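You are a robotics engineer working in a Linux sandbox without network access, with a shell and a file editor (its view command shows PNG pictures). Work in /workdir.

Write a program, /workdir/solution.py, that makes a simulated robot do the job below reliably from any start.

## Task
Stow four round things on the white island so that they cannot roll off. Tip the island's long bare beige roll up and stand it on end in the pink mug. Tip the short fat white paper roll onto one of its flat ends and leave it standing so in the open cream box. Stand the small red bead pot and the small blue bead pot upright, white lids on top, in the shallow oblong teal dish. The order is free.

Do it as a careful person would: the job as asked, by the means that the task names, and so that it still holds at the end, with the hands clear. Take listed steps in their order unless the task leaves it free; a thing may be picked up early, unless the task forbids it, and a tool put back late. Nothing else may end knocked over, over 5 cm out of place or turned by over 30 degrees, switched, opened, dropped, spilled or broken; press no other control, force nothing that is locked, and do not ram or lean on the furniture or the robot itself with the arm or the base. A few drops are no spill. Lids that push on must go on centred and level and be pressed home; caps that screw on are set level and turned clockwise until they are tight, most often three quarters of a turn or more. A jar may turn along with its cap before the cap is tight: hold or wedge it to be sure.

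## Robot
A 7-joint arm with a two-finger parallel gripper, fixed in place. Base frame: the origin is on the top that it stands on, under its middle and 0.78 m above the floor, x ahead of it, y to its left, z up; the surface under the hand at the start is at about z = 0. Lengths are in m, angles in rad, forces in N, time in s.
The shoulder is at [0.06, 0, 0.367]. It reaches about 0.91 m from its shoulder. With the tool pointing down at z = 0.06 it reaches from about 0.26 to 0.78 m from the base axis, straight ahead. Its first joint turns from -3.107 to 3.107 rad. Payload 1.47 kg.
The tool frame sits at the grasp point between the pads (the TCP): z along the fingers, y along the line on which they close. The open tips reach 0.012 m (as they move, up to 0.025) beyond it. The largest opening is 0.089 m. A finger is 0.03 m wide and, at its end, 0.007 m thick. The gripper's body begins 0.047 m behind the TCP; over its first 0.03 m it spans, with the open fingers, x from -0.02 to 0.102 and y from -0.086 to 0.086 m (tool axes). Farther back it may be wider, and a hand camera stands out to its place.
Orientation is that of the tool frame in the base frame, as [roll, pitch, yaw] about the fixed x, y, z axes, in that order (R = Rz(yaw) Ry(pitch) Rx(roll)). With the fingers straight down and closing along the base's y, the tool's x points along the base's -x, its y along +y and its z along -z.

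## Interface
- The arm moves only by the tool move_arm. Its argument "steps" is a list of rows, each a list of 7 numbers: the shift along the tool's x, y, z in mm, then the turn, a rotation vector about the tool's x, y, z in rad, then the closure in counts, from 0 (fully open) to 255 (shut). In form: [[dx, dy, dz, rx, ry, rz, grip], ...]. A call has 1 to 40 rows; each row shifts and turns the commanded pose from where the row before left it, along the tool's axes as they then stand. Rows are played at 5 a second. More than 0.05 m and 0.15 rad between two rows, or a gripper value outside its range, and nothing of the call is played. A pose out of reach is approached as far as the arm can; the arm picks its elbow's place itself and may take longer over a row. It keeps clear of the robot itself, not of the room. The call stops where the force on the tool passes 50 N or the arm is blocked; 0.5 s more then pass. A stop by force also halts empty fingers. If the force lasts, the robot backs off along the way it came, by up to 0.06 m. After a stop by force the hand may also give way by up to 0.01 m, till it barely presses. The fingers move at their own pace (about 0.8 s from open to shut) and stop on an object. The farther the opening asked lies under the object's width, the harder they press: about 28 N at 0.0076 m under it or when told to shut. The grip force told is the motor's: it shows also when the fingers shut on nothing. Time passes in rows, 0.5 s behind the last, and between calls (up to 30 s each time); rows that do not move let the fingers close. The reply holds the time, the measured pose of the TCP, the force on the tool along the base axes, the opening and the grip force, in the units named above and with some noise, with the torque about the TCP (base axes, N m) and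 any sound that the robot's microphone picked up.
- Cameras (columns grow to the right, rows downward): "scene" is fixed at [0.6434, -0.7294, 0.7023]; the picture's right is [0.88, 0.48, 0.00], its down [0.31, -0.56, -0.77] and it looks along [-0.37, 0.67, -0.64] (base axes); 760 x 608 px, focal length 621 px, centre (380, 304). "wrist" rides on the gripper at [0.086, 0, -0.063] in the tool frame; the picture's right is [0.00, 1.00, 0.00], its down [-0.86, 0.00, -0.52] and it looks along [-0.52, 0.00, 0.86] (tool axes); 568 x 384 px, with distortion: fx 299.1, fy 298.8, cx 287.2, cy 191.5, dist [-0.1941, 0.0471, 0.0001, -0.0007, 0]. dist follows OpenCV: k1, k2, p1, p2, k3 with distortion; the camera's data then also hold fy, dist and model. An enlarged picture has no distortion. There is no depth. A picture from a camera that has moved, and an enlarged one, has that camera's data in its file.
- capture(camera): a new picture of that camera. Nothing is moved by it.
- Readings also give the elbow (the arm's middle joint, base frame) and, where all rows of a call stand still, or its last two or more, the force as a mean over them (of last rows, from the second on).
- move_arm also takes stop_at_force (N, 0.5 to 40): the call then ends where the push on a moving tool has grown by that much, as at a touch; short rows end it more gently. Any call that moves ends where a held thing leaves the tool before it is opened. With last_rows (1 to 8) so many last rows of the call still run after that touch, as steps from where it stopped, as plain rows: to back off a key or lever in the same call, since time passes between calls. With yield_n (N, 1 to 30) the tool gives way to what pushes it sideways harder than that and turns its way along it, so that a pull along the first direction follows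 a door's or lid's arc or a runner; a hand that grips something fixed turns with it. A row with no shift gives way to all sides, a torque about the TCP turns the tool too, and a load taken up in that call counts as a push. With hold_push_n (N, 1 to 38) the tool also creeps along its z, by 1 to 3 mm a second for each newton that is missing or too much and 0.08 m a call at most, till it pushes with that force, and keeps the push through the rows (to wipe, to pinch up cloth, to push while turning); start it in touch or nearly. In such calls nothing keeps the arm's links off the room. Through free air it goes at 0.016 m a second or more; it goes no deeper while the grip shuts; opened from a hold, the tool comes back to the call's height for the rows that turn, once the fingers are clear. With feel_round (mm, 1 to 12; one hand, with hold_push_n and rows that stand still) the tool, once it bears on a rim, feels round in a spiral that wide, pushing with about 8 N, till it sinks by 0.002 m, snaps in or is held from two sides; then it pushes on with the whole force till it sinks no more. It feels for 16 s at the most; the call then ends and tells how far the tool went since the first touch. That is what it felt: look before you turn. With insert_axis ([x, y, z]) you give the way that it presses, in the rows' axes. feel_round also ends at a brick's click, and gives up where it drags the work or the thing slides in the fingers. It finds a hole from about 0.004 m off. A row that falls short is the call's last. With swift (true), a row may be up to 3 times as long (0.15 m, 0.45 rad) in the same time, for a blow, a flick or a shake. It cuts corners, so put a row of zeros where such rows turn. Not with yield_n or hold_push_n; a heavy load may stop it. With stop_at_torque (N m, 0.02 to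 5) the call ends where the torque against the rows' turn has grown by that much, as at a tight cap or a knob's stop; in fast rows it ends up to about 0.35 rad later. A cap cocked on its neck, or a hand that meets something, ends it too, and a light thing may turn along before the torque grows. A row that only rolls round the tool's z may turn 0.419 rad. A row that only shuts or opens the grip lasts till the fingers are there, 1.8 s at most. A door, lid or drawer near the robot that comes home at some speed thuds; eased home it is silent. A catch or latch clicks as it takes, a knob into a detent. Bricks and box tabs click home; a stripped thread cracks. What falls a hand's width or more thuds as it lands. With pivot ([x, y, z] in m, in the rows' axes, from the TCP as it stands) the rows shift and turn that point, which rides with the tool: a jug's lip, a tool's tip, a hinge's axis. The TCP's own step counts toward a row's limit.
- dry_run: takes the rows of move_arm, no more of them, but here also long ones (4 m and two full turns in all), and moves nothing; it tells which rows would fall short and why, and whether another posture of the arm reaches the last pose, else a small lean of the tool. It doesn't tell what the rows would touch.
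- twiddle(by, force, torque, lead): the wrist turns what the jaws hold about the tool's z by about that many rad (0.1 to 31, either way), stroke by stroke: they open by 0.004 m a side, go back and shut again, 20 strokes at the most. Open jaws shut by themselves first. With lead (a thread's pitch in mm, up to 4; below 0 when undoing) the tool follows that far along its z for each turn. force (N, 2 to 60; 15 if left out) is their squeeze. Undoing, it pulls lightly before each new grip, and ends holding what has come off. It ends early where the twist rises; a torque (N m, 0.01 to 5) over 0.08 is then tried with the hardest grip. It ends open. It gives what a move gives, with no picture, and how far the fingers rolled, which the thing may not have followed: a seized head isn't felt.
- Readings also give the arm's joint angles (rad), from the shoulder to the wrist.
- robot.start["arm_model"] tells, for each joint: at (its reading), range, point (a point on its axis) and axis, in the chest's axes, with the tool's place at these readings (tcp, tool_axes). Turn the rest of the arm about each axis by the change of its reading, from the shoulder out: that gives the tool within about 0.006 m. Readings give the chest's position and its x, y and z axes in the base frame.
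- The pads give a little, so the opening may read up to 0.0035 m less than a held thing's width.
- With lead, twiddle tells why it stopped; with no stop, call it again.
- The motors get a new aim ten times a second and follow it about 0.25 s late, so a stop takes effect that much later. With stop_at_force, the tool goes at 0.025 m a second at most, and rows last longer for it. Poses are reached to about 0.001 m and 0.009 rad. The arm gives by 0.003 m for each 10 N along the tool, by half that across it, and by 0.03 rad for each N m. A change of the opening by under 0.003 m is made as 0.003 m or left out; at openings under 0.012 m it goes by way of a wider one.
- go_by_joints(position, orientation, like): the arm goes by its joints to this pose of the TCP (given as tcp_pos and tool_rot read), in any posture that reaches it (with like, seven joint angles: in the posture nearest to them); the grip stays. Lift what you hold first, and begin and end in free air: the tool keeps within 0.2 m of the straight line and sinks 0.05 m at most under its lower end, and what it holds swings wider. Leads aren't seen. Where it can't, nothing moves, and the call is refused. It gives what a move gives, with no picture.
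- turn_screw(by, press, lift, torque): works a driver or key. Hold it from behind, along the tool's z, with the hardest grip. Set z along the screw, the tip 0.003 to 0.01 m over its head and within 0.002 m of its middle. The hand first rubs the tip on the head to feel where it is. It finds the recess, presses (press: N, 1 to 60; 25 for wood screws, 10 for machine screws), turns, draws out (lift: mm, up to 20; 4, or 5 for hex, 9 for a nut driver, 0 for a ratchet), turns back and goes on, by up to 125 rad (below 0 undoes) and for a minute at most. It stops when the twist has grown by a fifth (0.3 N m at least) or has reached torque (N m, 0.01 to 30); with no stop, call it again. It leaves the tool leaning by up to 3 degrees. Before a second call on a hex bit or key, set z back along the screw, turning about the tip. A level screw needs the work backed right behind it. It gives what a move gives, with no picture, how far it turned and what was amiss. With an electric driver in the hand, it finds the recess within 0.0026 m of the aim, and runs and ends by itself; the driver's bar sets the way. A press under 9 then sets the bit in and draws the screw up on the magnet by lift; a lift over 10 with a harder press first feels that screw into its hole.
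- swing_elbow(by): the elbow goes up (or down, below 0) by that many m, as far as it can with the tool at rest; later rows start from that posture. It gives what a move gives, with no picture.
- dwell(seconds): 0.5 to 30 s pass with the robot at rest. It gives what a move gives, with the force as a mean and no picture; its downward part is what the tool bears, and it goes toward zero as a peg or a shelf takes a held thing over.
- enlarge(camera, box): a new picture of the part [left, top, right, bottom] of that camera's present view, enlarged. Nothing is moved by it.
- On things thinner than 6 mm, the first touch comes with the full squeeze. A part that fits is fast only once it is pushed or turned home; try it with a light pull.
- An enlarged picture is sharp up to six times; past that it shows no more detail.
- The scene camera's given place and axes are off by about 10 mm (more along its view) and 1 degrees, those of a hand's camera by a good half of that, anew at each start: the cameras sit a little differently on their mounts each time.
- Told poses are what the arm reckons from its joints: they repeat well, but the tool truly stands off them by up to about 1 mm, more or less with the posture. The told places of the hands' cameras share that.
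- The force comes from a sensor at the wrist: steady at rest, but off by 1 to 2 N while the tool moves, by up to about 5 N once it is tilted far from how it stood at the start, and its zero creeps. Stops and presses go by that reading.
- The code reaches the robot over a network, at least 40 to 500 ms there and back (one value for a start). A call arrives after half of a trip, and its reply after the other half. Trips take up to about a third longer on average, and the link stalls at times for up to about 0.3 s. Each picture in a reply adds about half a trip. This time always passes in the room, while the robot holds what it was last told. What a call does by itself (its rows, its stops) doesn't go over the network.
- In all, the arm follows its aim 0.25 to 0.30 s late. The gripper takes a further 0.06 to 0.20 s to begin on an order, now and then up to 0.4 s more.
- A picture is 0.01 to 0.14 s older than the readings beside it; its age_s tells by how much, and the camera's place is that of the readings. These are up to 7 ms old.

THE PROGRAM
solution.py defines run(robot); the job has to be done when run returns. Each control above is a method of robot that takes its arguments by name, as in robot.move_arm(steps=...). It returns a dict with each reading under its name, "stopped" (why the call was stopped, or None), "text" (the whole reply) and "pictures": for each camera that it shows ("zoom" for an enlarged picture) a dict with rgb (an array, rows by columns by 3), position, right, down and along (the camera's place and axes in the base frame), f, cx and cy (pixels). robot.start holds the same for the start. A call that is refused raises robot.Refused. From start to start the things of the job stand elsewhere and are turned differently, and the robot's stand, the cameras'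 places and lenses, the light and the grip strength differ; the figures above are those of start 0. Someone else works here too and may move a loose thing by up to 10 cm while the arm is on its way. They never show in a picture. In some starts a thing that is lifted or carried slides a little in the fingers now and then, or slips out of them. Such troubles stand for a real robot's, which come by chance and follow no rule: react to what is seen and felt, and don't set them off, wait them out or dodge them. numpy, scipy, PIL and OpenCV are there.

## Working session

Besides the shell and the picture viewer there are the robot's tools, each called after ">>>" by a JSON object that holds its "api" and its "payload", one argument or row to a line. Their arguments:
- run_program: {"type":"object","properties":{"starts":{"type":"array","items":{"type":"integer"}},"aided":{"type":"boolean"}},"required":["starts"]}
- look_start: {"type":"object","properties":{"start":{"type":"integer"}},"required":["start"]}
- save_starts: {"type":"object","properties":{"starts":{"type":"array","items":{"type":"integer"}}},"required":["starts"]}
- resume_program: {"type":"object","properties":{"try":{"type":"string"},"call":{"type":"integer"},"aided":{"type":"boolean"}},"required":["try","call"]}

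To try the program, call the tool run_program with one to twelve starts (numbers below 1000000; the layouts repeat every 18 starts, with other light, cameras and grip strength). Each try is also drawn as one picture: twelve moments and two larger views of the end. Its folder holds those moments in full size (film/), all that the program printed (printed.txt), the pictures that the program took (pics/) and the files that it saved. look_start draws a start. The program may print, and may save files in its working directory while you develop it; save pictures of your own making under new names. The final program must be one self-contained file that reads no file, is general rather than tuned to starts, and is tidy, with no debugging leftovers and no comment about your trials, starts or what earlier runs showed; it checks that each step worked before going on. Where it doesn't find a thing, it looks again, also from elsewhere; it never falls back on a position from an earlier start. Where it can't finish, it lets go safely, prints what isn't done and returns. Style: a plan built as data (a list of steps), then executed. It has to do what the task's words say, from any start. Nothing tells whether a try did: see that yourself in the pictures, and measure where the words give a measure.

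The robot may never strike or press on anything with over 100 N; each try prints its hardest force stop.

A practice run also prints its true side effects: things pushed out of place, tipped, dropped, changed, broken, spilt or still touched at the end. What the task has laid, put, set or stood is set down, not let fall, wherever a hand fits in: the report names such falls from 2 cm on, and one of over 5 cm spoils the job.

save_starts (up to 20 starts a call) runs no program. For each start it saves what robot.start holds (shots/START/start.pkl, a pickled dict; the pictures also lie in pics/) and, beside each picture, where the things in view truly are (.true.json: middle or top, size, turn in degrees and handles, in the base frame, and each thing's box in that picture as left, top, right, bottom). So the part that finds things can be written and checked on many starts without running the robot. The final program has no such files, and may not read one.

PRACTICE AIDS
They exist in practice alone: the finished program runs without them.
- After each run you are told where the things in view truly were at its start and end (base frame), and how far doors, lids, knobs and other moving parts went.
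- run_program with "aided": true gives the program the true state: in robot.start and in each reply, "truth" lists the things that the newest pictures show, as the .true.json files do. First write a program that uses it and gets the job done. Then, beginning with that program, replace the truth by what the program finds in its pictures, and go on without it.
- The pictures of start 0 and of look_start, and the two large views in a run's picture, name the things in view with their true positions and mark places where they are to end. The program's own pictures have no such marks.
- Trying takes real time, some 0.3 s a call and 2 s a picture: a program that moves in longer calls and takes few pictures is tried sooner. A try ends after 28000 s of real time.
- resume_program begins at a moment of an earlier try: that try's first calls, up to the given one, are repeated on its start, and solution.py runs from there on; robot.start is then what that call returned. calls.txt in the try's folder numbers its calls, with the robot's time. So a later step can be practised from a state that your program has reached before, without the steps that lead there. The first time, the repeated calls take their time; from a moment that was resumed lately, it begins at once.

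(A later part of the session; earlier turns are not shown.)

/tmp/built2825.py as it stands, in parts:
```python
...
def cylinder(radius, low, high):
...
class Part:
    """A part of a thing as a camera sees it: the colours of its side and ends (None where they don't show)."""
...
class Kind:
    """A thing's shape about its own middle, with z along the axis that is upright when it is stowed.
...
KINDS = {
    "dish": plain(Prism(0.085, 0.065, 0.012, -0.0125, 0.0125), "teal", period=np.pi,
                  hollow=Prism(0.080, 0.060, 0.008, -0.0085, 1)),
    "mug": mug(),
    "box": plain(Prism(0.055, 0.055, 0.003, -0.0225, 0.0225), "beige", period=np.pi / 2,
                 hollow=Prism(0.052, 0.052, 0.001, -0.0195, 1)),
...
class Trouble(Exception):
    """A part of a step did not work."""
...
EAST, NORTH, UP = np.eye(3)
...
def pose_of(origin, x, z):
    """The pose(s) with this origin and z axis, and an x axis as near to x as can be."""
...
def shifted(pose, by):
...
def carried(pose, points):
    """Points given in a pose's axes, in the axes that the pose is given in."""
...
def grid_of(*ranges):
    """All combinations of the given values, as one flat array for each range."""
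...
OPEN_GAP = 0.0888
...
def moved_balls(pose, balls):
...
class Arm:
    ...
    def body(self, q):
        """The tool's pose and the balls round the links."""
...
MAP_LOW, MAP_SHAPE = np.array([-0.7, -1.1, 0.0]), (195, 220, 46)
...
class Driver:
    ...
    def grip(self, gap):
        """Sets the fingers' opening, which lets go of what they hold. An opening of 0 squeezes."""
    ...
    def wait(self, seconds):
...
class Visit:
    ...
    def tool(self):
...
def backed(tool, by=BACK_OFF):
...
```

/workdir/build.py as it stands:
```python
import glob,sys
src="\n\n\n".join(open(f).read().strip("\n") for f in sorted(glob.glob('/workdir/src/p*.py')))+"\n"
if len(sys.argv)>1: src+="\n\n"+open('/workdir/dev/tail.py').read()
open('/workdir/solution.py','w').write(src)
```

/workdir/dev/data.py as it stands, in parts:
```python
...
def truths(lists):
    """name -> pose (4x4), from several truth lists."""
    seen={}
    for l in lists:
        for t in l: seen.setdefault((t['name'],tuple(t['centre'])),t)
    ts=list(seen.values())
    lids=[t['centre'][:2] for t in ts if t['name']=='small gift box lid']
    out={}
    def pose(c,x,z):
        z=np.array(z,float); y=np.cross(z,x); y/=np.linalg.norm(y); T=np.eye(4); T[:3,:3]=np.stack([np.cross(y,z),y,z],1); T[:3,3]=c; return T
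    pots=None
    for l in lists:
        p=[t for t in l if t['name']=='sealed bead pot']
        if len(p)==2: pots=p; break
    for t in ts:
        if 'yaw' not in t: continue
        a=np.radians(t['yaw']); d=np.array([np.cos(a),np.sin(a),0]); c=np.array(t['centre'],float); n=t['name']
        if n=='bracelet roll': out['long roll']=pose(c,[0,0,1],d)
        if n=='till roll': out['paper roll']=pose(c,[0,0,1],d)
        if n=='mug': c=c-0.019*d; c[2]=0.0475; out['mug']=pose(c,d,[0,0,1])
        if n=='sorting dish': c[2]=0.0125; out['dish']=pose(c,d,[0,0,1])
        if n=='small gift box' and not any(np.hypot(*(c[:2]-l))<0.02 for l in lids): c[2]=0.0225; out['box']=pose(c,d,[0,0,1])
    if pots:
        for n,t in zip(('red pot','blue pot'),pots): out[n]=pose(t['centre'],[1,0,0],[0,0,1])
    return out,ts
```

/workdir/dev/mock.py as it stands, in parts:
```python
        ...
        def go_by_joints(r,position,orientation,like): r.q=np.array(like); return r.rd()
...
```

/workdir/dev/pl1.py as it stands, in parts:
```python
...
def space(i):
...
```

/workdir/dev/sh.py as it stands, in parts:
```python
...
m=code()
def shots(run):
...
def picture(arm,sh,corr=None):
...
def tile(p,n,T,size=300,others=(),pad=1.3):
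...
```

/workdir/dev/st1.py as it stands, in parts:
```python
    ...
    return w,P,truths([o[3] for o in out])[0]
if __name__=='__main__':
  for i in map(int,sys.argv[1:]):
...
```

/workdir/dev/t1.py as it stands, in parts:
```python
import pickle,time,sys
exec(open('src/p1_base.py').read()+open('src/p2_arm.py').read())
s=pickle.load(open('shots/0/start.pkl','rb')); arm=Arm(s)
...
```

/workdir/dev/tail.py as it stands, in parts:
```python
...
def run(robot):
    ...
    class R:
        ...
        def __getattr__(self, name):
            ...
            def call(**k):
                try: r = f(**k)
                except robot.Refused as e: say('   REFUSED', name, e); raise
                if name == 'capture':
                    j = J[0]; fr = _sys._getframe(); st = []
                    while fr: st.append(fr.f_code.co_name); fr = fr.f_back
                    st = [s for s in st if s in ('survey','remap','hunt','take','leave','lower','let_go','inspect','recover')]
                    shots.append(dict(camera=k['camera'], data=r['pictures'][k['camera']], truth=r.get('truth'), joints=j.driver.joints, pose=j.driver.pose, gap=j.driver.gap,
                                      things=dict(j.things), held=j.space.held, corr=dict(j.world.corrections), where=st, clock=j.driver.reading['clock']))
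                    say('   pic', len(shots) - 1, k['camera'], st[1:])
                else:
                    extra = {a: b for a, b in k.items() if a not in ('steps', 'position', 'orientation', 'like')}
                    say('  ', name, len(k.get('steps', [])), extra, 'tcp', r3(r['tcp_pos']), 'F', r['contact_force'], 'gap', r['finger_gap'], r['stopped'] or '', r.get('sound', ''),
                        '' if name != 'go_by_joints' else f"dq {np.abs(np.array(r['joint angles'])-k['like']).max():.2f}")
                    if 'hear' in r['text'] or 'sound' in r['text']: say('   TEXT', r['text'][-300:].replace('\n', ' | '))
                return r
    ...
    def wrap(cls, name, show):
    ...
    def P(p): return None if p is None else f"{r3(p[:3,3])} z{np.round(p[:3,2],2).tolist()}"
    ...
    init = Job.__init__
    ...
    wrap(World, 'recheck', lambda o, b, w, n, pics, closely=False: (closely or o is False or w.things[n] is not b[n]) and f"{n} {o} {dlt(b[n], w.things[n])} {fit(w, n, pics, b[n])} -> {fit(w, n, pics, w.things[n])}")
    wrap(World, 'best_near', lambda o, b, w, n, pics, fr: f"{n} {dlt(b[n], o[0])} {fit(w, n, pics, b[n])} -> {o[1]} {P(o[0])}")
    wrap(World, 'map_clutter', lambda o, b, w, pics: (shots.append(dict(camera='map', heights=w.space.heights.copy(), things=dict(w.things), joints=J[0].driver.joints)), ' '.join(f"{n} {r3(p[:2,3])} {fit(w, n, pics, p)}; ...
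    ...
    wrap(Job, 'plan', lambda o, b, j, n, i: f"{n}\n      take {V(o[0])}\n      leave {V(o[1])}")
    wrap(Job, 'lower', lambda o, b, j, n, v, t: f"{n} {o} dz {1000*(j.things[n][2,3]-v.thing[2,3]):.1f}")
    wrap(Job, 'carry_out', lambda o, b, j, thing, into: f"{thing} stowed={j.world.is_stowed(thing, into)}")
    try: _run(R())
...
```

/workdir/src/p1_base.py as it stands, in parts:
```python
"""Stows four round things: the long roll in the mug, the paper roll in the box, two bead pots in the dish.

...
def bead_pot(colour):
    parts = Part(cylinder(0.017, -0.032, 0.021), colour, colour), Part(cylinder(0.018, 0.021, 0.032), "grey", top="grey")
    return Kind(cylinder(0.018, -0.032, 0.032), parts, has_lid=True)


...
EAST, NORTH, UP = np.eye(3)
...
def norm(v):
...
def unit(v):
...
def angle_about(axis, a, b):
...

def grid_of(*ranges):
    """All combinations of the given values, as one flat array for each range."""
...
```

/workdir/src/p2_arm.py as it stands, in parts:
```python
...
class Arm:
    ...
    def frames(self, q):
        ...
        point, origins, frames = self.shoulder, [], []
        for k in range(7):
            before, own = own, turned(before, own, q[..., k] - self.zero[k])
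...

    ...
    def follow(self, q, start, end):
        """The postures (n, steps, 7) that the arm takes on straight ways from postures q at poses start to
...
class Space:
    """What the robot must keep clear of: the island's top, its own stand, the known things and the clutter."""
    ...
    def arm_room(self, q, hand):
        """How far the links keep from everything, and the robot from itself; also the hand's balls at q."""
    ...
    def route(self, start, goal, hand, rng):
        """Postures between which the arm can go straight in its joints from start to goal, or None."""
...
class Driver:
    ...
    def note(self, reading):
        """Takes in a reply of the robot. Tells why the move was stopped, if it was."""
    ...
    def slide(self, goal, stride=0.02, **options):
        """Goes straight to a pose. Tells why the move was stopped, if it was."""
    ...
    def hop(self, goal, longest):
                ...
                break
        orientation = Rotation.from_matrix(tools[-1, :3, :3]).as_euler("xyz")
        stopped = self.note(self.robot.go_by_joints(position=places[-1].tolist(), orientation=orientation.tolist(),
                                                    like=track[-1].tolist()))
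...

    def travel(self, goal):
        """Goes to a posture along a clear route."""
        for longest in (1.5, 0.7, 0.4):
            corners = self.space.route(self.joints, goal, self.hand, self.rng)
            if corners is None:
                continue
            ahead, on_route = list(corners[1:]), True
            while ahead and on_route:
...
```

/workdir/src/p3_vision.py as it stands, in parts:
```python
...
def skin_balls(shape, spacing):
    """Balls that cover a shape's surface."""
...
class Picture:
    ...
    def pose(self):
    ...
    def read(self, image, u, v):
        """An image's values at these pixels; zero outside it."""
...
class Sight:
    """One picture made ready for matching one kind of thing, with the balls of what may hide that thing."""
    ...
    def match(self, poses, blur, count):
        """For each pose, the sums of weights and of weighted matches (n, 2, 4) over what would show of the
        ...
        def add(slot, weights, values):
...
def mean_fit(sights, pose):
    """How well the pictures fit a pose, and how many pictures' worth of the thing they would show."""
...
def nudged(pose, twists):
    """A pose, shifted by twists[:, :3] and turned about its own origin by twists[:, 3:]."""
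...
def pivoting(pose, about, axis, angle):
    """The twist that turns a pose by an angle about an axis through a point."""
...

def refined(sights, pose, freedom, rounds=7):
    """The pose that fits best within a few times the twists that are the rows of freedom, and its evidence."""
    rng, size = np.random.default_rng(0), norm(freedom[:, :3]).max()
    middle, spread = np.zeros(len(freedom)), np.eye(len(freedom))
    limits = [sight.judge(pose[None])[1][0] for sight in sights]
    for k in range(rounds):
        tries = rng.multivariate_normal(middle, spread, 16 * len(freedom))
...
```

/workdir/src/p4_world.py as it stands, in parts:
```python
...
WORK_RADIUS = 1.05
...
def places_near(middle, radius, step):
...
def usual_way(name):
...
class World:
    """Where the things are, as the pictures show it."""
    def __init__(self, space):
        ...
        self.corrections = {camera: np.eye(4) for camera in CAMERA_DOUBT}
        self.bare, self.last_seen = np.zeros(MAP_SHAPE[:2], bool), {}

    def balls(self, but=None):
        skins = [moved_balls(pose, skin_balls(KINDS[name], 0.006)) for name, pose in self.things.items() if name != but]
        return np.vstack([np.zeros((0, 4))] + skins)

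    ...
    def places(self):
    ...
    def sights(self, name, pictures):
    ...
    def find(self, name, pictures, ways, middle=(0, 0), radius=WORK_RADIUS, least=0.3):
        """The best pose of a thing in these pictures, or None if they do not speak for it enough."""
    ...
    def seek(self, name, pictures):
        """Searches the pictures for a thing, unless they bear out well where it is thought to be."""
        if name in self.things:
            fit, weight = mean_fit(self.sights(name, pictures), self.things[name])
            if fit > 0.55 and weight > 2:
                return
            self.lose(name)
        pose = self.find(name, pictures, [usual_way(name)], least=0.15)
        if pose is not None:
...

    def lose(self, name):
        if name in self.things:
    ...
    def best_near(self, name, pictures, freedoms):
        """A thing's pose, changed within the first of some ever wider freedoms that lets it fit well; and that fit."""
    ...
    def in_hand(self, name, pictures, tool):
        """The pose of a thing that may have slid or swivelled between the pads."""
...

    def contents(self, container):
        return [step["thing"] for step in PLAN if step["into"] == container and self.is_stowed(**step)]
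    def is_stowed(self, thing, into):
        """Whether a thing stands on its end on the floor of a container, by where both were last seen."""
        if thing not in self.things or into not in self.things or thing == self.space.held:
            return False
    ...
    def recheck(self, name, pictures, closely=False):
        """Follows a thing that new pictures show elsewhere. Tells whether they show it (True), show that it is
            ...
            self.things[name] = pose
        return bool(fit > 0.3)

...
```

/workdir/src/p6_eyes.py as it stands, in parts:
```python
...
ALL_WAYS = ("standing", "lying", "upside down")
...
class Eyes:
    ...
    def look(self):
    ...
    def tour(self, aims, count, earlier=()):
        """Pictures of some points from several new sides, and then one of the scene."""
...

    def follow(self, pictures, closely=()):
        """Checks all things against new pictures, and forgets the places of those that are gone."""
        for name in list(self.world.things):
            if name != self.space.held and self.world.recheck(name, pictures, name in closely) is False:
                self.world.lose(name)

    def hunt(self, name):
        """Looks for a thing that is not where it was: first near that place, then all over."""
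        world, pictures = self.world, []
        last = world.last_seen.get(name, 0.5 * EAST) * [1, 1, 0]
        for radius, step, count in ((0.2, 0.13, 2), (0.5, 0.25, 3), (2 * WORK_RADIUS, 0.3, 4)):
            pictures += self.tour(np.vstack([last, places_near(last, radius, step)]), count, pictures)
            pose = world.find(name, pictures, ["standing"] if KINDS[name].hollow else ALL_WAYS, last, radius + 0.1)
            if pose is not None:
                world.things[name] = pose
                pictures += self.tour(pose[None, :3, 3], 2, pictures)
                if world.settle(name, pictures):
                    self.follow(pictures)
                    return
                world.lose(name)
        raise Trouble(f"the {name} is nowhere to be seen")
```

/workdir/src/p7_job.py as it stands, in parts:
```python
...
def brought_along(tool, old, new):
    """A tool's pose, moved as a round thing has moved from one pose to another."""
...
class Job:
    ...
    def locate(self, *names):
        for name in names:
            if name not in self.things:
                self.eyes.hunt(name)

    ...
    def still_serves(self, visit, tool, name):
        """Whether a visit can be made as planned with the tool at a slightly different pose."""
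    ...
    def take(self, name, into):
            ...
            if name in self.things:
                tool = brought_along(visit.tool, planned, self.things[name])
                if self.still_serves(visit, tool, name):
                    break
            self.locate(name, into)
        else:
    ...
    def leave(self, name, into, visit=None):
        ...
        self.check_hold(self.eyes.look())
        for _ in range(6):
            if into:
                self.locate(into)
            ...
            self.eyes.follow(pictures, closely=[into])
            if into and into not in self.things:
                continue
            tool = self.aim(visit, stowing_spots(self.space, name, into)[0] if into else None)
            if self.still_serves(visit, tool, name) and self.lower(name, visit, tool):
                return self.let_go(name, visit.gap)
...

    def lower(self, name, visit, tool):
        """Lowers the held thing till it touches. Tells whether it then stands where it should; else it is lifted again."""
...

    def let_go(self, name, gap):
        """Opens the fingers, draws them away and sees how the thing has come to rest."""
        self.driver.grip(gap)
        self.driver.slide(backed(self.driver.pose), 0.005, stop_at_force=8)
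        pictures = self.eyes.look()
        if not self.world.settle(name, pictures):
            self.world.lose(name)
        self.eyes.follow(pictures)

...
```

View /workdir/pics/w.png

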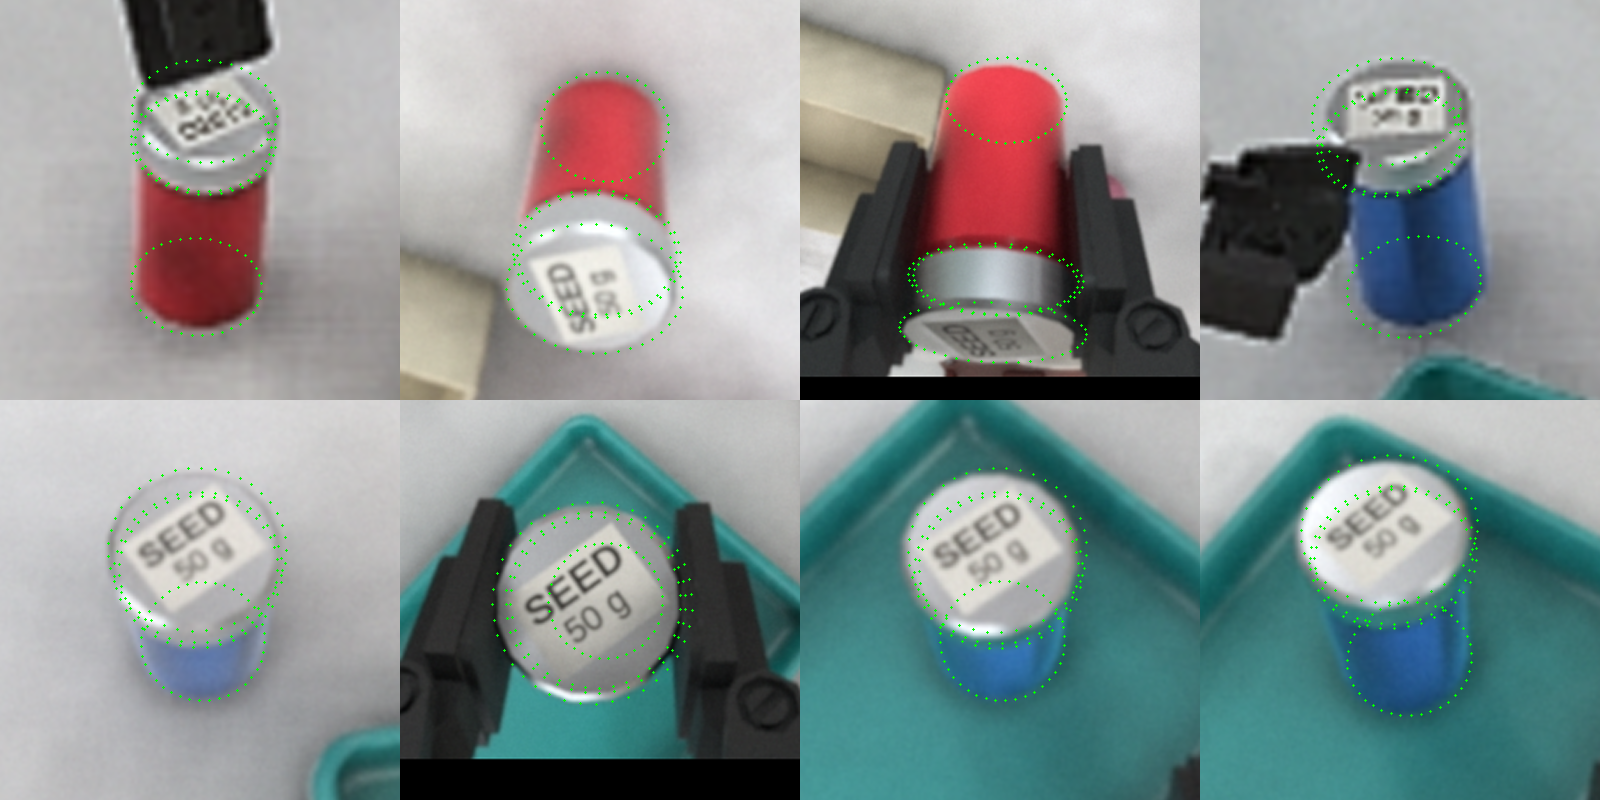

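```bash
cd /workdir && cat > /tmp/b.py <<'EOF'
import sys; sys.path.insert(0,'/workdir/dev')
from sh import *
s,S,arm=shots('009_start0')
items=[]
for k,n,j in ((4,'red pot',0),(4,'blue pot',1),(11,'red pot',0),(12,'red pot',0),(14,'red pot',0),(16,'red pot',0),(312,'blue pot',1),(313,'blue pot',1),(321,'blue pot',1),(323,'blue pot',1)):
    p=picture(arm,S[k],S[12]['corr']); P=m.pose_of([t['centre'] for t in S[k]['truth'] if t['name']=='sealed bead pot'][j],m.EAST,m.UP)
    items.append((p,n,P,m.Sight(p,m.KINDS[n],np.zeros((0,4)))))
def score(x):
    br,bl,lb,lr,lt=x; tot=[]
    for p,n,P,si in items:
        c=n.split()[0]
        si.kind=m.Kind(m.cylinder(0.018,-0.032,0.032),(m.Part(m.cylinder(br,bl,lb),c,c),m.Part(m.cylinder(lr,lb,lt),'grey',top='grey')),has_lid=True)
        a,b=m.grid_of(*[np.arange(-3,3.1,0.5)/1000]*2)
        poses=m.shifted(P,np.outer(a,p.pose[:3,0])+np.outer(b,p.pose[:3,1]))
        sums,_=si.match(poses,0,48); tot.append((sums[:,1,0]/sums[:,0,0]).max())
    return np.mean(tot)
x=np.array([0.017,-0.032,0.021,0.018,0.032]); print(score(x))
for it in range(3):
    for i in range(5):
        c=[x+np.eye(5)[i]*d/1000 for d in(-1.5,-1,-.5,-.25,0,.25,.5,1,1.5)]; v=[score(y) for y in c]; x=c[np.argmax(v)]
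    print(x,max(v))
EOF
python3 /tmp/b.py
```

```text
0.4272066854142559
[ 0.016   -0.0315   0.02075  0.017    0.03225] 0.5085978464388032
[ 0.016   -0.031    0.02075  0.01725  0.03225] 0.5139691336166432
[ 0.01625 -0.0305   0.02075  0.01725  0.03225] 0.5182244920702576
```

```bash
cd /workdir && python3 - <<'EOF'
p='src/p1_base.py'; s=open(p).read()
s=s.replace('''    parts = Part(cylinder(0.017, -0.032, 0.021), colour, colour), Part(cylinder(0.018, 0.021, 0.032), "grey", top="grey")
''','''    parts = (Part(cylinder(0.0163, -0.031, 0.021), colour, colour),
             Part(cylinder(0.0173, 0.021, 0.032), "grey", top="grey"))
''')
s=s.replace('''def grid_of(''','''def roll_pitch_yaw(pose):
    yaw = np.arctan2(pose[1, 0], pose[0, 0])
    rest = Rotation.from_rotvec(-yaw * UP).as_matrix() @ pose[:3, :3]
    return [float(np.arctan2(-rest[1, 2], rest[1, 1])), float(np.arctan2(-rest[2, 0], rest[0, 0])), float(yaw)]


def grid_of(''')
open(p,'w').write(s)
p='src/p2_arm.py'; s=open(p).read()
s=s.replace('''        orientation = Rotation.from_matrix(tools[-1, :3, :3]).as_euler("xyz")
        stopped = self.note(self.robot.go_by_joints(position=places[-1].tolist(), orientation=orientation.tolist(),''','''        stopped = self.note(self.robot.go_by_joints(position=places[-1].tolist(), orientation=roll_pitch_yaw(tools[-1]),''')
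s=s.replace('''    def travel(self, goal):
        """Goes to a posture along a clear route."""
        for longest in (1.5, 0.7, 0.4):
            corners = self.space.route(self.joints, goal, self.hand, self.rng)
            if corners is None:
                continue
''','''    def retreat(self):
        """Feels its way a little farther from things: up, or back along the fingers, or between the two."""
        start, back = self.pose, -self.pose[:3, 2]
        ends = shifted(start, 0.05 * unit(np.array([UP, UP + back, back + 0.1 * UP])))
        track, good = self.arm.follow(np.tile(self.joints, (3, 1)), start, ends)
        links, hand = self.space.arm_room(track[:, 1:], self.hand)
        room = np.minimum(links, self.space.room(hand).min(axis=-1)).mean(axis=1)
        if good.any():
            self.slide(ends[np.argmax(np.where(good, room, -np.inf))], 0.005, stop_at_force=6)

    def travel(self, goal):
        """Goes to a posture along a clear route."""
        for longest in (1.5, 0.7, 0.4):
            corners = self.space.route(self.joints, goal, self.hand, self.rng)
            if corners is None:
                self.retreat()
                continue
''')
open(p,'w').write(s)
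p='src/p4_world.py'; s=open(p).read()
s=s.replace("if fit > 0.55 and weight > 2:","if fit > 0.52 and weight > 2:")
open(p,'w').write(s)
EOF
cat > dev/ih.py <<'EOF'
import sys; sys.path.insert(0,'/workdir/dev')
from sh import *
TN={'red pot':'sealed bead pot','blue pot':'sealed bead pot','paper roll':'till roll','long roll':'bracelet roll'}
def true_centre(sh,n,near,extra=()):
    c=[np.array(t['centre']) for t in list(sh['truth'])+list(extra) if t['name']==TN[n]]
    return min(c,key=lambda c:np.linalg.norm(c-near)) if c else None
if __name__=='__main__':
  for run in sys.argv[1:]:
    s,S,arm=shots(run); hold=None; count=0
    for k,sh in enumerate(S):
        if sh['camera']!='wrist': continue
        if not sh['held']: hold=None; count=0; continue
        if 'lower' in sh['where'] or S[k-1]['camera']!='scene': continue
        n=sh['held']
        if hold is None: hold=np.linalg.inv(sh['pose'])@sh['things'][n]
        count+=1
        if count>2: continue
        P=[picture(arm,S[k-1]),picture(arm,sh)]; w=m.World(m.Space(arm)); w.things.update(sh['things']); tool=sh['pose']
        nom=tool@hold; c=true_centre(sh,n,nom[:3,3],S[k-1]['truth'])
        def err(p):
            d=(p[:3,3]-c)@tool[:3,:3]*1000; return f"{d[0]:4.0f}{d[2]:4.0f} {np.degrees(m.angle_about(tool[:3,1],nom[:3,2],p[:3,2])):5.1f}"
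        line=f"{run[4:]:9s}{k:3d} {n[:5]} nom {err(nom)} f{m.mean_fit(w.sights(n,P),nom)[0]:.2f}"
        for dx,dz,a in((0,0,0),(0.008,0,0),(0,-0.01,0),(0,0,0.2),(-0.01,0.005,-0.3)):
            w.things[n]=m.nudged(nom,(m.pivoting(nom,tool[:3,3],tool[:3,1],a)+np.pad(dx*tool[:3,0]+dz*tool[:3,2],(0,3)))[None])[0]
            p=w.in_hand(n,P,tool); line+=f" |{err(p)} f{m.mean_fit(w.sights(n,P),p)[0]:.2f}"
        print(line.replace('f0.','f.'),flush=True)
EOF
python3 dev/ih.py 009_start0
```

```text
start0    14 red p nom   -0  -0   0.0 f.69 |  -1   0   0.5 f.72 |   9 -12  -8.7 f.58 |  -8  10   6.4 f.70 |   3   1   7.2 f.64 | -10  12   8.4 f.68
start0    16 red p nom    0   0   0.0 f.62 |   0   0   0.0 f.62 |   9 -11  -8.4 f.52 |  -0   0   0.2 f.64 |  -0   2   3.3 f.60 |  -1   1   0.2 f.64
start0    74 red p nom   -0   3   0.0 f.37 |  -2   1  -4.1 f.67 |  -2   1  -4.8 f.66 |  -1  -0  -3.8 f.62 |   0  -1  -3.0 f.51 |  -0  -2  -7.4 f.51
start0    76 red p nom   -0   2   0.0 f.29 |   0  -2  -3.6 f.63 |   0  -2  -3.8 f.63 |  -0  -2  -3.7 f.63 |   1  -2  -3.5 f.62 |  -0  -2  -4.4 f.61
start0   148 red p nom   -1   1   0.0 f.55 |  -0   1   4.0 f.69 |   1  -1   4.6 f.67 |  -1  -0   2.2 f.66 |   5  -2   9.7 f.67 | -11   4 -19.3 f.55
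start0   150 red p nom   -1   1   0.0 f.54 |   0  -0   4.9 f.63 |   0  -1   4.6 f.61 |  -0  -0   4.9 f.63 |  -0   0   6.2 f.63 |   0   0   4.2 f.60
start0   156 red p nom   -1   3   0.0 f.54 |  -1   1  -1.4 f.58 |   2  -0  -0.4 f.54 |  -1   1  -1.6 f.58 |  -1   0  -1.7 f.57 | -10   4  -4.9 f.55
start0   158 red p nom   -1   3   0.0 f.30 |  -0  -2  -3.7 f.67 |   0  -2  -4.0 f.66 |   1  -3  -1.5 f.61 |   0  -2  -3.9 f.67 |  -0  -2  -4.9 f.64
start0   208 paper nom   -1  -0   0.0 f.35 |  -2   9  -0.9 f.50 |  -0  -0  -1.7 f.40 |  -1  -0  -3.2 f.50 |  -1   9   0.9 f.51 |  -2   7  -2.8 f.51
start0   210 paper nom   -1  -1   0.0 f.35 |  -0   1   0.2 f.55 |  -0   1   0.4 f.56 |  -0   1   0.3 f.56 |  -0   0   0.5 f.56 |  -0   1   0.2 f.56
start0   216 long  nom   -2   0   0.0 f.74 |   2   2   0.1 f.85 |   3   3   0.2 f.84 |  -0  -1   1.1 f.72 |   2   2   0.4 f.84 |   3   3   0.0 f.84
start0   218 long  nom   -2  -0   0.0 f.63 |   3  -0   0.9 f.85 |   4  -1   0.9 f.85 |   4  -1   1.1 f.85 |   1  -0   3.4 f.60 |   4  -1   0.9 f.86
start0   315 blue  nom    1   1   0.0 f.40 |   2  -0   1.5 f.64 |   1  -1  -0.1 f.62 |   1  -1  -0.4 f.61 |   5   2  10.2 f.67 | -16   1 -17.2 f.15
start0   317 blue  nom    0   1   0.0 f.46 |   1  -0   0.9 f.59 |   6   0  -4.0 f.34 |   1  -1   1.6 f.61 |   1   0   3.6 f.60 |  -4  -5 -11.7 f.53
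start0   325 blue  nom    3  10   0.0 f.21 |   1   1 -18.2 f.62 |   1   1 -18.3 f.63 |   1   1 -17.5 f.62 |   7   6   0.0 f.29 |  -1   1 -18.5 f.63
start0   327 blue  nom    3  10   0.0 f.42 |   7   6   0.3 f.56 |   8   6   0.3 f.54 |   8   6   0.3 f.55 |   7   6   0.0 f.54 |   2   1 -14.5 f.63
start0   390 red p nom   -0  -1   0.0 f.53 |  -0   0   2.5 f.62 |   0  -0   2.4 f.59 |  -2   2   3.6 f.67 |  -0   2   5.4 f.62 |  -1   0   2.4 f.61
start0   392 red p nom    0  -1   0.0 f.68 |  -1  -1  -1.3 f.76 |  -0  -1  -1.5 f.75 |  -1  -1  -0.9 f.75 |   1   0   4.0 f.63 |  -1  -1  -1.8 f.76
```

```bash
cd /workdir && python3 - <<'EOF'
p='src/p4_world.py'; s=open(p).read()
s=s.replace('''        self.bare, self.last_seen = np.zeros(MAP_SHAPE[:2], bool), {}

    def balls(self, but=None):
        skins = [moved_balls(pose, skin_balls(KINDS[name], 0.006)) for name, pose in self.things.items() if name != but]
''','''        self.bare = np.zeros(MAP_SHAPE[:2], bool)
        self.doubted = set()

    def knows(self, name):
        return name in self.things and name not in self.doubted

    def balls(self, but=None):
        skins = [moved_balls(pose, skin_balls(KINDS[name], 0.006))
                 for name, pose in self.things.items() if name != but and self.knows(name)]
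''')
s=s.replace('''            self.lose(name)
        pose = self.find(name, pictures, [usual_way(name)], least=0.15)''','''            del self.things[name]
        pose = self.find(name, pictures, [usual_way(name)], least=0.15)''')
a=s.index("    def lose(self, name):"); b=s.index("    def contents(self")
s=s[:a]+'''    def best_near(self, name, pictures, freedom, sizes):
        """The pose near a thing's present one that fits best, within ever larger multiples of some freedom.
        Also that fit, or None if the pictures do not show the place."""
        sights, old = self.sights(name, pictures), self.things[name]
        best, (fit, weight) = old, mean_fit(sights, old)
        if weight < 0.15:
            return old, None
        most, ends = fit + 0.02, np.outer([-1, 1], KINDS[name].body.high * UP)
        for seed, size in enumerate(sizes):
            pose = refined(sights, refined(sights, old, size * freedom, seed)[0], 0.5 * freedom, seed)[0]
            new_fit = mean_fit(sights, pose)[0]
            merit = new_fit - 0.1 * np.tanh(norm(carried(pose, ends) - carried(old, ends)).max() / 0.015)
            if merit > most:
                best, fit, most = pose, new_fit, merit
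            if fit > 0.72:
                break
        return best, fit

    def settle(self, name, pictures):
        """Fits a thing that may rest on others or lean. Tells whether the pictures bear it out."""
        kind = KINDS[name]
        freedom = (sliding if kind.hollow else tumbling)(kind, 0.003)
        self.things[name], fit = self.best_near(name, pictures, freedom, (1, 3, 60 * kind.reach))
        return fit is None or fit > 0.35

    def in_hand(self, name, pictures, tool):
        """The pose of a thing that may have slid or swivelled between the pads."""
        x, y, z, tcp = tool[:3].T
        freedom = [np.pad(0.003 * x, (0, 3)), np.pad(0.003 * z, (0, 3)), pivoting(self.things[name], tcp, y, 0.05)]
        return self.best_near(name, pictures, np.array(freedom), (1, 2, 3, 4, 6))[0]

'''+s[b:]
s=s.replace("if thing not in self.things or into not in self.things or thing == self.space.held:","if not self.knows(thing) or not self.knows(into) or thing == self.space.held:")
s=s.replace("return bool(fit > 0.3)","return bool(fit > 0.33)")
open(p,'w').write(s)

p='src/p3_vision.py'; s=open(p).read()
s=s.replace("def refined(sights, pose, freedom, rounds=7):","def refined(sights, pose, freedom, seed=0):")
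s=s.replace("np.random.default_rng(0), norm(freedom","np.random.default_rng(seed), norm(freedom")
s=s.replace("for k in range(rounds):","for k in range(7):")
open(p,'w').write(s)

p='src/p6_eyes.py'; s=open(p).read()
a=s.index("    def follow(self")
s=s[:a]+'''    def follow(self, pictures, closely=()):
        """Checks all things against new pictures."""
        for name in self.world.things:
            shown = None if name == self.space.held else self.world.recheck(name, pictures, name in closely)
            if shown is not None:
                (self.world.doubted.discard if shown else self.world.doubted.add)(name)

    def hunt(self, name):
        """Looks for a thing that is not where it was: first near that place, then all over."""
        world, pictures = self.world, []
        last = world.things[name][:3, 3] * [1, 1, 0] if name in world.things else 0.5 * EAST
        for radius, step, count in ((0.2, 0.13, 2), (0.5, 0.25, 3), (2 * WORK_RADIUS, 0.3, 4)):
            pictures += self.tour(np.vstack([last, places_near(last, radius, step)]), count, pictures)
            pose = world.find(name, pictures, ["standing"] if KINDS[name].hollow else ALL_WAYS, last, radius + 0.1)
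            if pose is not None:
                world.things[name] = pose
                pictures += self.tour(pose[None, :3, 3], 2, pictures)
            if name in world.things and world.settle(name, pictures):
                world.doubted.discard(name)
                self.follow(pictures)
                return
        raise Trouble(f"the {name} is nowhere to be seen")
'''
open(p,'w').write(s)

p='src/p7_job.py'; s=open(p).read()
s=s.replace('''            if name not in self.things:
                self.eyes.hunt(name)''','''            if not self.world.knows(name):
                self.eyes.hunt(name)''')
s=s.replace('''            if name in self.things:
                tool = brought_along(visit.tool, planned, self.things[name])
                if self.still_serves(visit, tool, name):
                    break
''','''            tool = brought_along(visit.tool, planned, self.things[name])
            if self.world.knows(name) and self.still_serves(visit, tool, name):
                break
''')
s=s.replace("        for _ in range(6):\n            if into:","        for attempt in range(5):\n            if into:")
s=s.replace("if into and into not in self.things:","if into and not self.world.knows(into):")
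s=s.replace("self.lower(name, visit, tool):","self.lower(name, visit, tool, 0.012 + 0.005 * attempt):")
a=s.index("    def lower(self"); b=s.index("    def let_go")
s=s[:a]+'''    def lower(self, name, visit, tool, leeway):
        """Lowers the held thing till it touches. Tells whether that was at about the right height; else it is lifted again."""
        driver, above = self.driver, shifted(tool, visit.lift[-1])
        driver.slide(above, 0.008)
        touched = (driver.slide(shifted(tool, 0.012 * UP), 0.005, stop_at_force=4)
                   or driver.slide(shifted(tool, -0.025 * UP), 0.001, stop_at_force=3))
        if touched and self.things[name][2, 3] - visit.thing[2, 3] < max(leeway, 0.2 * visit.lift[-1, 2]):
            self.things[name][2, 3] = visit.thing[2, 3]
            return True
        self.failed.append(visit.tool)
        driver.slide(above, 0.008)
        return False

'''+s[b:]
s=s.replace('''        self.driver.grip(gap)
        self.driver.slide(backed(self.driver.pose), 0.005, stop_at_force=8)
        pictures = self.eyes.look()
        if not self.world.settle(name, pictures):
            self.world.lose(name)
''','''        self.driver.grip(gap)
        self.driver.slide(backed(self.driver.pose), 0.005, stop_at_force=8)
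        pictures = self.eyes.look()
        self.world.settle(name, pictures)
''')
s=s.replace('''                self.world.lose(name)
                self.driver.wait(2)''','''                self.world.doubted.add(name)
                self.things[name] = shifted(self.things[name], (KINDS[name].body.corner - self.things[name][2, 3]) * UP)
                self.driver.grip(OPEN_GAP)''')
open(p,'w').write(s)
p='dev/tail.py'; s=open(p).read()
s=s.replace("lambda o, b, w, n, pics, fr:","lambda o, b, w, n, pics, *fr:")
s=s.replace('''wrap(Job, 'lower', lambda o, b, j, n, v, t: f"{n} {o} dz {1000*(j.things[n][2,3]-v.thing[2,3]):.1f}")''','''wrap(Job, 'lower', lambda o, b, j, n, v, t, l: f"{n} {o} dz {1000*((j.driver.pose@j.driver.hold)[2,3]-v.thing[2,3]):.1f}")''')
s=s.replace("r['stopped'] or ''","(r['stopped'] or '')[:150].replace('the force on the tool changed by as much as was asked','FORCE').split('; the comm')[0]")
s=s.replace('''                    j = J[0]; fr''','''                    if len(shots) > 170: raise KeyError('too many pictures')
                    j = J[0]; fr''')
open(p,'w').write(s)
EOF
python3 dev/ih.py 009_start0; python3 build.py dev
```

```text
start0    14 red p nom   -0  -0   0.0 f.69 |  -1   0   0.5 f.72 |   5  -7  -5.6 f.71 |   3  -6  -4.5 f.71 |   2   1   5.8 f.68 |  -8  10   6.3 f.70
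start0    16 red p nom    0   0   0.0 f.62 |   0   0   0.0 f.62 |   4  -5  -3.4 f.53 |  -0   1   0.6 f.64 |  -1   2   1.7 f.62 |  -1   1   1.5 f.63
start0    74 red p nom   -0   3   0.0 f.37 |  -2   1  -4.4 f.68 |  -2   1  -4.8 f.66 |  -2   1  -4.4 f.68 |   1   7  13.1 f.51 |  -7   4  -5.4 f.56
start0    76 red p nom   -0   2   0.0 f.29 |  -0  -2  -3.9 f.64 |  -0  -2  -4.0 f.63 |  -0  -2  -3.6 f.64 |  -0  -2  -3.9 f.64 |  -0  -2  -3.9 f.64
start0   148 red p nom   -1   1   0.0 f.55 |   0   1   5.4 f.71 |   1   0   5.7 f.71 |   0   0   5.3 f.71 |   1   0   5.4 f.71 | -13   8 -31.9 f.59
start0   150 red p nom   -1   1   0.0 f.54 |  -0   0   5.6 f.65 |   0  -0   5.4 f.64 |  -0   0   5.6 f.64 |  -0   0   5.7 f.64 |   0  -0   5.1 f.64
start0   156 red p nom   -1   3   0.0 f.54 |  -1   1  -1.4 f.58 |   1   0  -1.0 f.57 |  -1   1  -1.6 f.58 |   0   0  -1.5 f.58 | -10   3  -3.7 f.58
start0   158 red p nom   -1   3   0.0 f.30 |  -0  -2  -4.0 f.68 |  -0  -2  -4.1 f.68 |  -1  -1  -3.8 f.69 |  -0  -2  -4.0 f.68 |  -1  -1  -4.3 f.67
start0   208 paper nom   -1  -0   0.0 f.35 |  -1  -0  -3.3 f.50 |  -1   9  -0.1 f.51 |  -2   7  -2.3 f.52 |  -2   8  -1.0 f.51 |  -2   8  -1.4 f.52
start0   210 paper nom   -1  -1   0.0 f.35 |  -0   1   0.1 f.55 |  -0   1   0.4 f.56 |  -0   1   0.2 f.56 |  -0   1   0.4 f.56 |  -0   1   0.4 f.56
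start0   216 long  nom   -2   0   0.0 f.74 |   2   3   0.1 f.85 |   3   3   0.2 f.84 |   2   2   0.4 f.84 |   2   2   0.5 f.84 |   3   3   0.2 f.84
start0   218 long  nom   -2  -0   0.0 f.63 |   3  -0   0.9 f.85 |   4  -1   0.9 f.85 |   4  -1   1.0 f.86 |   3  -0   1.2 f.85 |   2   0   0.9 f.84
start0   315 blue  nom    1   1   0.0 f.40 |   2   0   3.2 f.65 |   2   1   4.1 f.65 |  -1  -2  -3.4 f.65 |   5   2   9.5 f.68 | -16   1 -17.2 f.15
start0   317 blue  nom    0   1   0.0 f.46 |   1  -0   2.8 f.62 |   4   0  -3.5 f.38 |   1  -1   2.3 f.62 |   1  -0   2.9 f.62 |   1  -0   2.0 f.61
start0   325 blue  nom    3  10   0.0 f.21 |   1   1 -18.3 f.63 |   1   1 -17.4 f.63 |   1   1 -17.4 f.63 |   1   1 -18.5 f.62 |  -1   1 -18.1 f.64
start0   327 blue  nom    3  10   0.0 f.42 |   7   6   0.3 f.55 |   8   6   0.3 f.55 |   7   6   0.3 f.57 |   7   6   0.3 f.55 |   2   1 -14.6 f.63
start0   390 red p nom   -0  -1   0.0 f.53 |  -1   2   3.8 f.69 |  -0   1   3.9 f.66 |  -2   2   3.8 f.71 |   0   2   5.2 f.63 |  -0   1   3.3 f.64
start0   392 red p nom    0  -1   0.0 f.68 |  -1  -1  -1.2 f.77 |  -1  -1  -1.5 f.76 |  -1  -1  -1.2 f.77 |  -1  -1  -1.5 f.76 |  -2  -2  -2.9 f.74
```

>>> {"api": "run_program", "payload": {
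  "starts": [0,1,2,3,4,5,6,7,8],
  "aided": true
}}

```text
start 0: the program ran to its end; ended at 303 s after 135 calls; force stops 0; side effects: none; picture: runs/010_start0/film.png
truly, at the start (base frame, m): bracelet roll middle [0.277, 0.308, 0.021], turned 155.0 degrees; mug middle [0.469, -0.008, 0.048], turned -132.0 degrees; till roll middle [0.626, -0.004, 0.033], turned -134.0 degrees; small gift box middle [0.513, -0.151, 0.023], turned -71.0 degrees; sealed bead pot middle [0.381, -0.129, 0.032], turned -123.0 degrees; sorting dish middle [0.334, -0.335, 0.013], turned 4.0 degrees; sealed bead pot middle [0.219, -0.245, 0.032], turned 34.0 degrees; silk neckerchief middle [0.158, 0.062, 0.0], its own corners [[0.238, -0.093, 0.001], [0.313, 0.134, 0.001], [0.083, 0.211, 0.001], [0.009, -0.016, 0.001]], 100% lying open; sunglasses middle [0.699, -0.136, 0.024], turned 57.0 degrees
truly, at the end (base frame, m): bracelet roll middle [0.483, 0.006, 0.142], turned 19.0 degrees; mug middle [0.469, -0.008, 0.048], turned -132.0 degrees; till roll middle [0.511, -0.151, 0.044], turned -169.0 degrees; small gift box middle [0.513, -0.151, 0.023], turned -71.0 degrees; sealed bead pot middle [0.298, -0.339, 0.037], turned -169.0 degrees; sorting dish middle [0.334, -0.335, 0.013], turned 4.0 degrees; sealed bead pot middle [0.374, -0.332, 0.037], turned 61.0 degrees
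truly, parts that move: hat stretcher block slides from -22 (shut) to 0 (open) mm: 0 at the start, 0 to 0 on the way, 0 at the end
end 302 s, cpu 129 pics 46 MB 951

start 1: the simulator could not run this start; take another

start 2: the simulator could not run this start; take another

start 3: the simulator could not run this start; take another

start 4: the program ran to its end; ended at 338 s after 130 calls; force stops 0; side effects: none; picture: runs/010_start4/film.png
truly, at the start (base frame, m): bracelet roll middle [0.025, 0.409, 0.021], turned 136.0 degrees; mug middle [0.418, 0.509, 0.048], turned -130.0 degrees; till roll middle [0.346, 0.378, 0.033], turned -72.0 degrees; small gift box middle [0.419, 0.231, 0.023], turned -9.0 degrees; sealed bead pot middle [0.28, -0.084, 0.032], turned 136.0 degrees; sorting dish middle [0.394, 0.049, 0.013], turned 21.0 degrees; sealed bead pot middle [0.373, -0.137, 0.032], turned 61.0 degrees
truly, at the end (base frame, m): bracelet roll middle [0.429, 0.524, 0.142], turned 157.0 degrees; mug middle [0.418, 0.509, 0.048], turned -130.0 degrees; till roll middle [0.418, 0.233, 0.044], turned -159.0 degrees; small gift box middle [0.419, 0.231, 0.023], turned -9.0 degrees; sealed bead pot middle [0.356, 0.037, 0.037], turned 169.0 degrees; sorting dish middle [0.394, 0.049, 0.013], turned 21.0 degrees; sealed bead pot middle [0.428, 0.062, 0.037], turned 90.0 degrees; bangle middle [0.658, 0.039, 0.013], turned 38.0 degrees; bangle middle [0.655, 0.119, 0.013], turned 72.0 degrees; bangle middle [0.66, 0.207, 0.013], turned 34.0 degrees; bangle tray middle [0.7, 0.12, 0.013], turned 90.0 degrees; bangle middle [0.745, 0.035, 0.013], turned 27.0 degrees; bangle middle [0.746, 0.122, 0.013], turned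 -18.0 degrees
truly, parts that move: hat stretcher block slides from -22 (shut) to 0 (open) mm: 0 at the start, 0 to 0 on the way, 0 at the end; hat stretcher crank turns from 0 (shut) to 360 (open) degrees: 0 at the start, 0 to 0 on the way, 0 at the end; hat stretcher nut slides from -1 (shut) to 26 (open) mm: 0 at the start, 0 to 0 on the way, 0 at the end
end 336 s, cpu 124 pics 46 MB 888

start 5: the simulator could not run this start; take another

start 6: the program did not end by itself; ended at 14 s after 12 calls; force stops 0; side effects: none; picture: runs/010_start6/film.png
truly, at the start (base frame, m): bracelet roll middle [0.588, -0.619, 0.021], turned -59.0 degrees; mug middle [0.383, -0.473, 0.048], turned -48.0 degrees; till roll middle [0.546, -0.363, 0.033], turned -69.0 degrees; small gift box middle [0.429, -0.256, 0.023], turned 49.0 degrees; sealed bead pot middle [0.624, -0.247, 0.032], turned -143.0 degrees; sorting dish middle [0.699, -0.111, 0.013], turned -101.0 degrees; sealed bead pot middle [0.74, 0.057, 0.032], turned 90.0 degrees; sunglasses middle [0.291, -0.218, 0.024], turned -123.0 degrees; hat stretcher block middle [0.194, -0.612, 0.182], slid to 0.0 (shut -0.022, open 0.0); earring holder middle [0.169, -0.324, 0.02], turned -145.0 degrees; hat stretcher crank middle [0.094, -0.44, 0.032], turned to 0.0 degrees (shut 0.0, open 360.0); small gift box lid middle [0.113, -0.17, 0.039], turned -141.0 degrees; small gift box middle [0.113, -0.17, 0.023], turned -141.0 degrees; bangle middle [0.377, -0.033, 0.013], turned 169.0 degrees
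truly, at the end (base frame, m): bracelet roll middle [0.588, -0.619, 0.021], turned -59.0 degrees; mug middle [0.383, -0.473, 0.048], turned -48.0 degrees; till roll middle [0.546, -0.363, 0.033], turned -69.0 degrees; small gift box middle [0.429, -0.256, 0.023], turned 49.0 degrees; sealed bead pot middle [0.624, -0.247, 0.032], turned -143.0 degrees; sorting dish middle [0.699, -0.111, 0.013], turned -101.0 degrees; sealed bead pot middle [0.74, 0.057, 0.032], turned 90.0 degrees; sunglasses middle [0.291, -0.218, 0.024], turned -123.0 degrees
truly, parts that move: hat stretcher block slides from -22 (shut) to 0 (open) mm: 0 at the start, 0 to 0 on the way, 0 at the end; hat stretcher crank turns from 0 (shut) to 360 (open) degrees: 0 at the start, 0 to 0 on the way, 0 at the end

start 7: the program ran to its end; ended at 377 s after 153 calls; force stops 0; side effects: none; picture: runs/010_start7/film.png
truly, at the start (base frame, m): bracelet roll middle [0.136, -0.182, 0.021], turned 49.0 degrees; mug middle [0.301, 0.237, 0.048], turned 78.0 degrees; till roll middle [0.387, -0.028, 0.033], turned 83.0 degrees; small gift box middle [0.517, 0.077, 0.023], turned 45.0 degrees; sealed bead pot middle [0.373, 0.103, 0.032], turned 156.0 degrees; sorting dish middle [0.668, -0.238, 0.013], turned -153.0 degrees; sealed bead pot middle [0.486, -0.187, 0.032], turned 151.0 degrees; bangle middle [0.674, 0.188, 0.013], turned 79.0 degrees; bangle middle [0.733, 0.123, 0.013], turned 117.0 degrees
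truly, at the end (base frame, m): bracelet roll middle [0.299, 0.22, 0.142], turned -108.0 degrees; mug middle [0.301, 0.237, 0.048], turned 78.0 degrees; till roll middle [0.516, 0.079, 0.044], turned 113.0 degrees; small gift box middle [0.517, 0.077, 0.023], turned 45.0 degrees; sealed bead pot middle [0.632, -0.256, 0.037], turned 83.0 degrees; sorting dish middle [0.668, -0.238, 0.013], turned -153.0 degrees; sealed bead pot middle [0.702, -0.219, 0.037], turned 130.0 degrees
truly, parts that move: hat stretcher block slides from -22 (shut) to 0 (open) mm: 0 at the start, 0 to 0 on the way, 0 at the end; hat stretcher crank turns from 0 (shut) to 360 (open) degrees: 0 at the start, 0 to 0 on the way, 0 at the end
red pot: the fingers have not closed on it
end 375 s, cpu 136 pics 50 MB 886

start 8: the simulator could not run this start; take another
```

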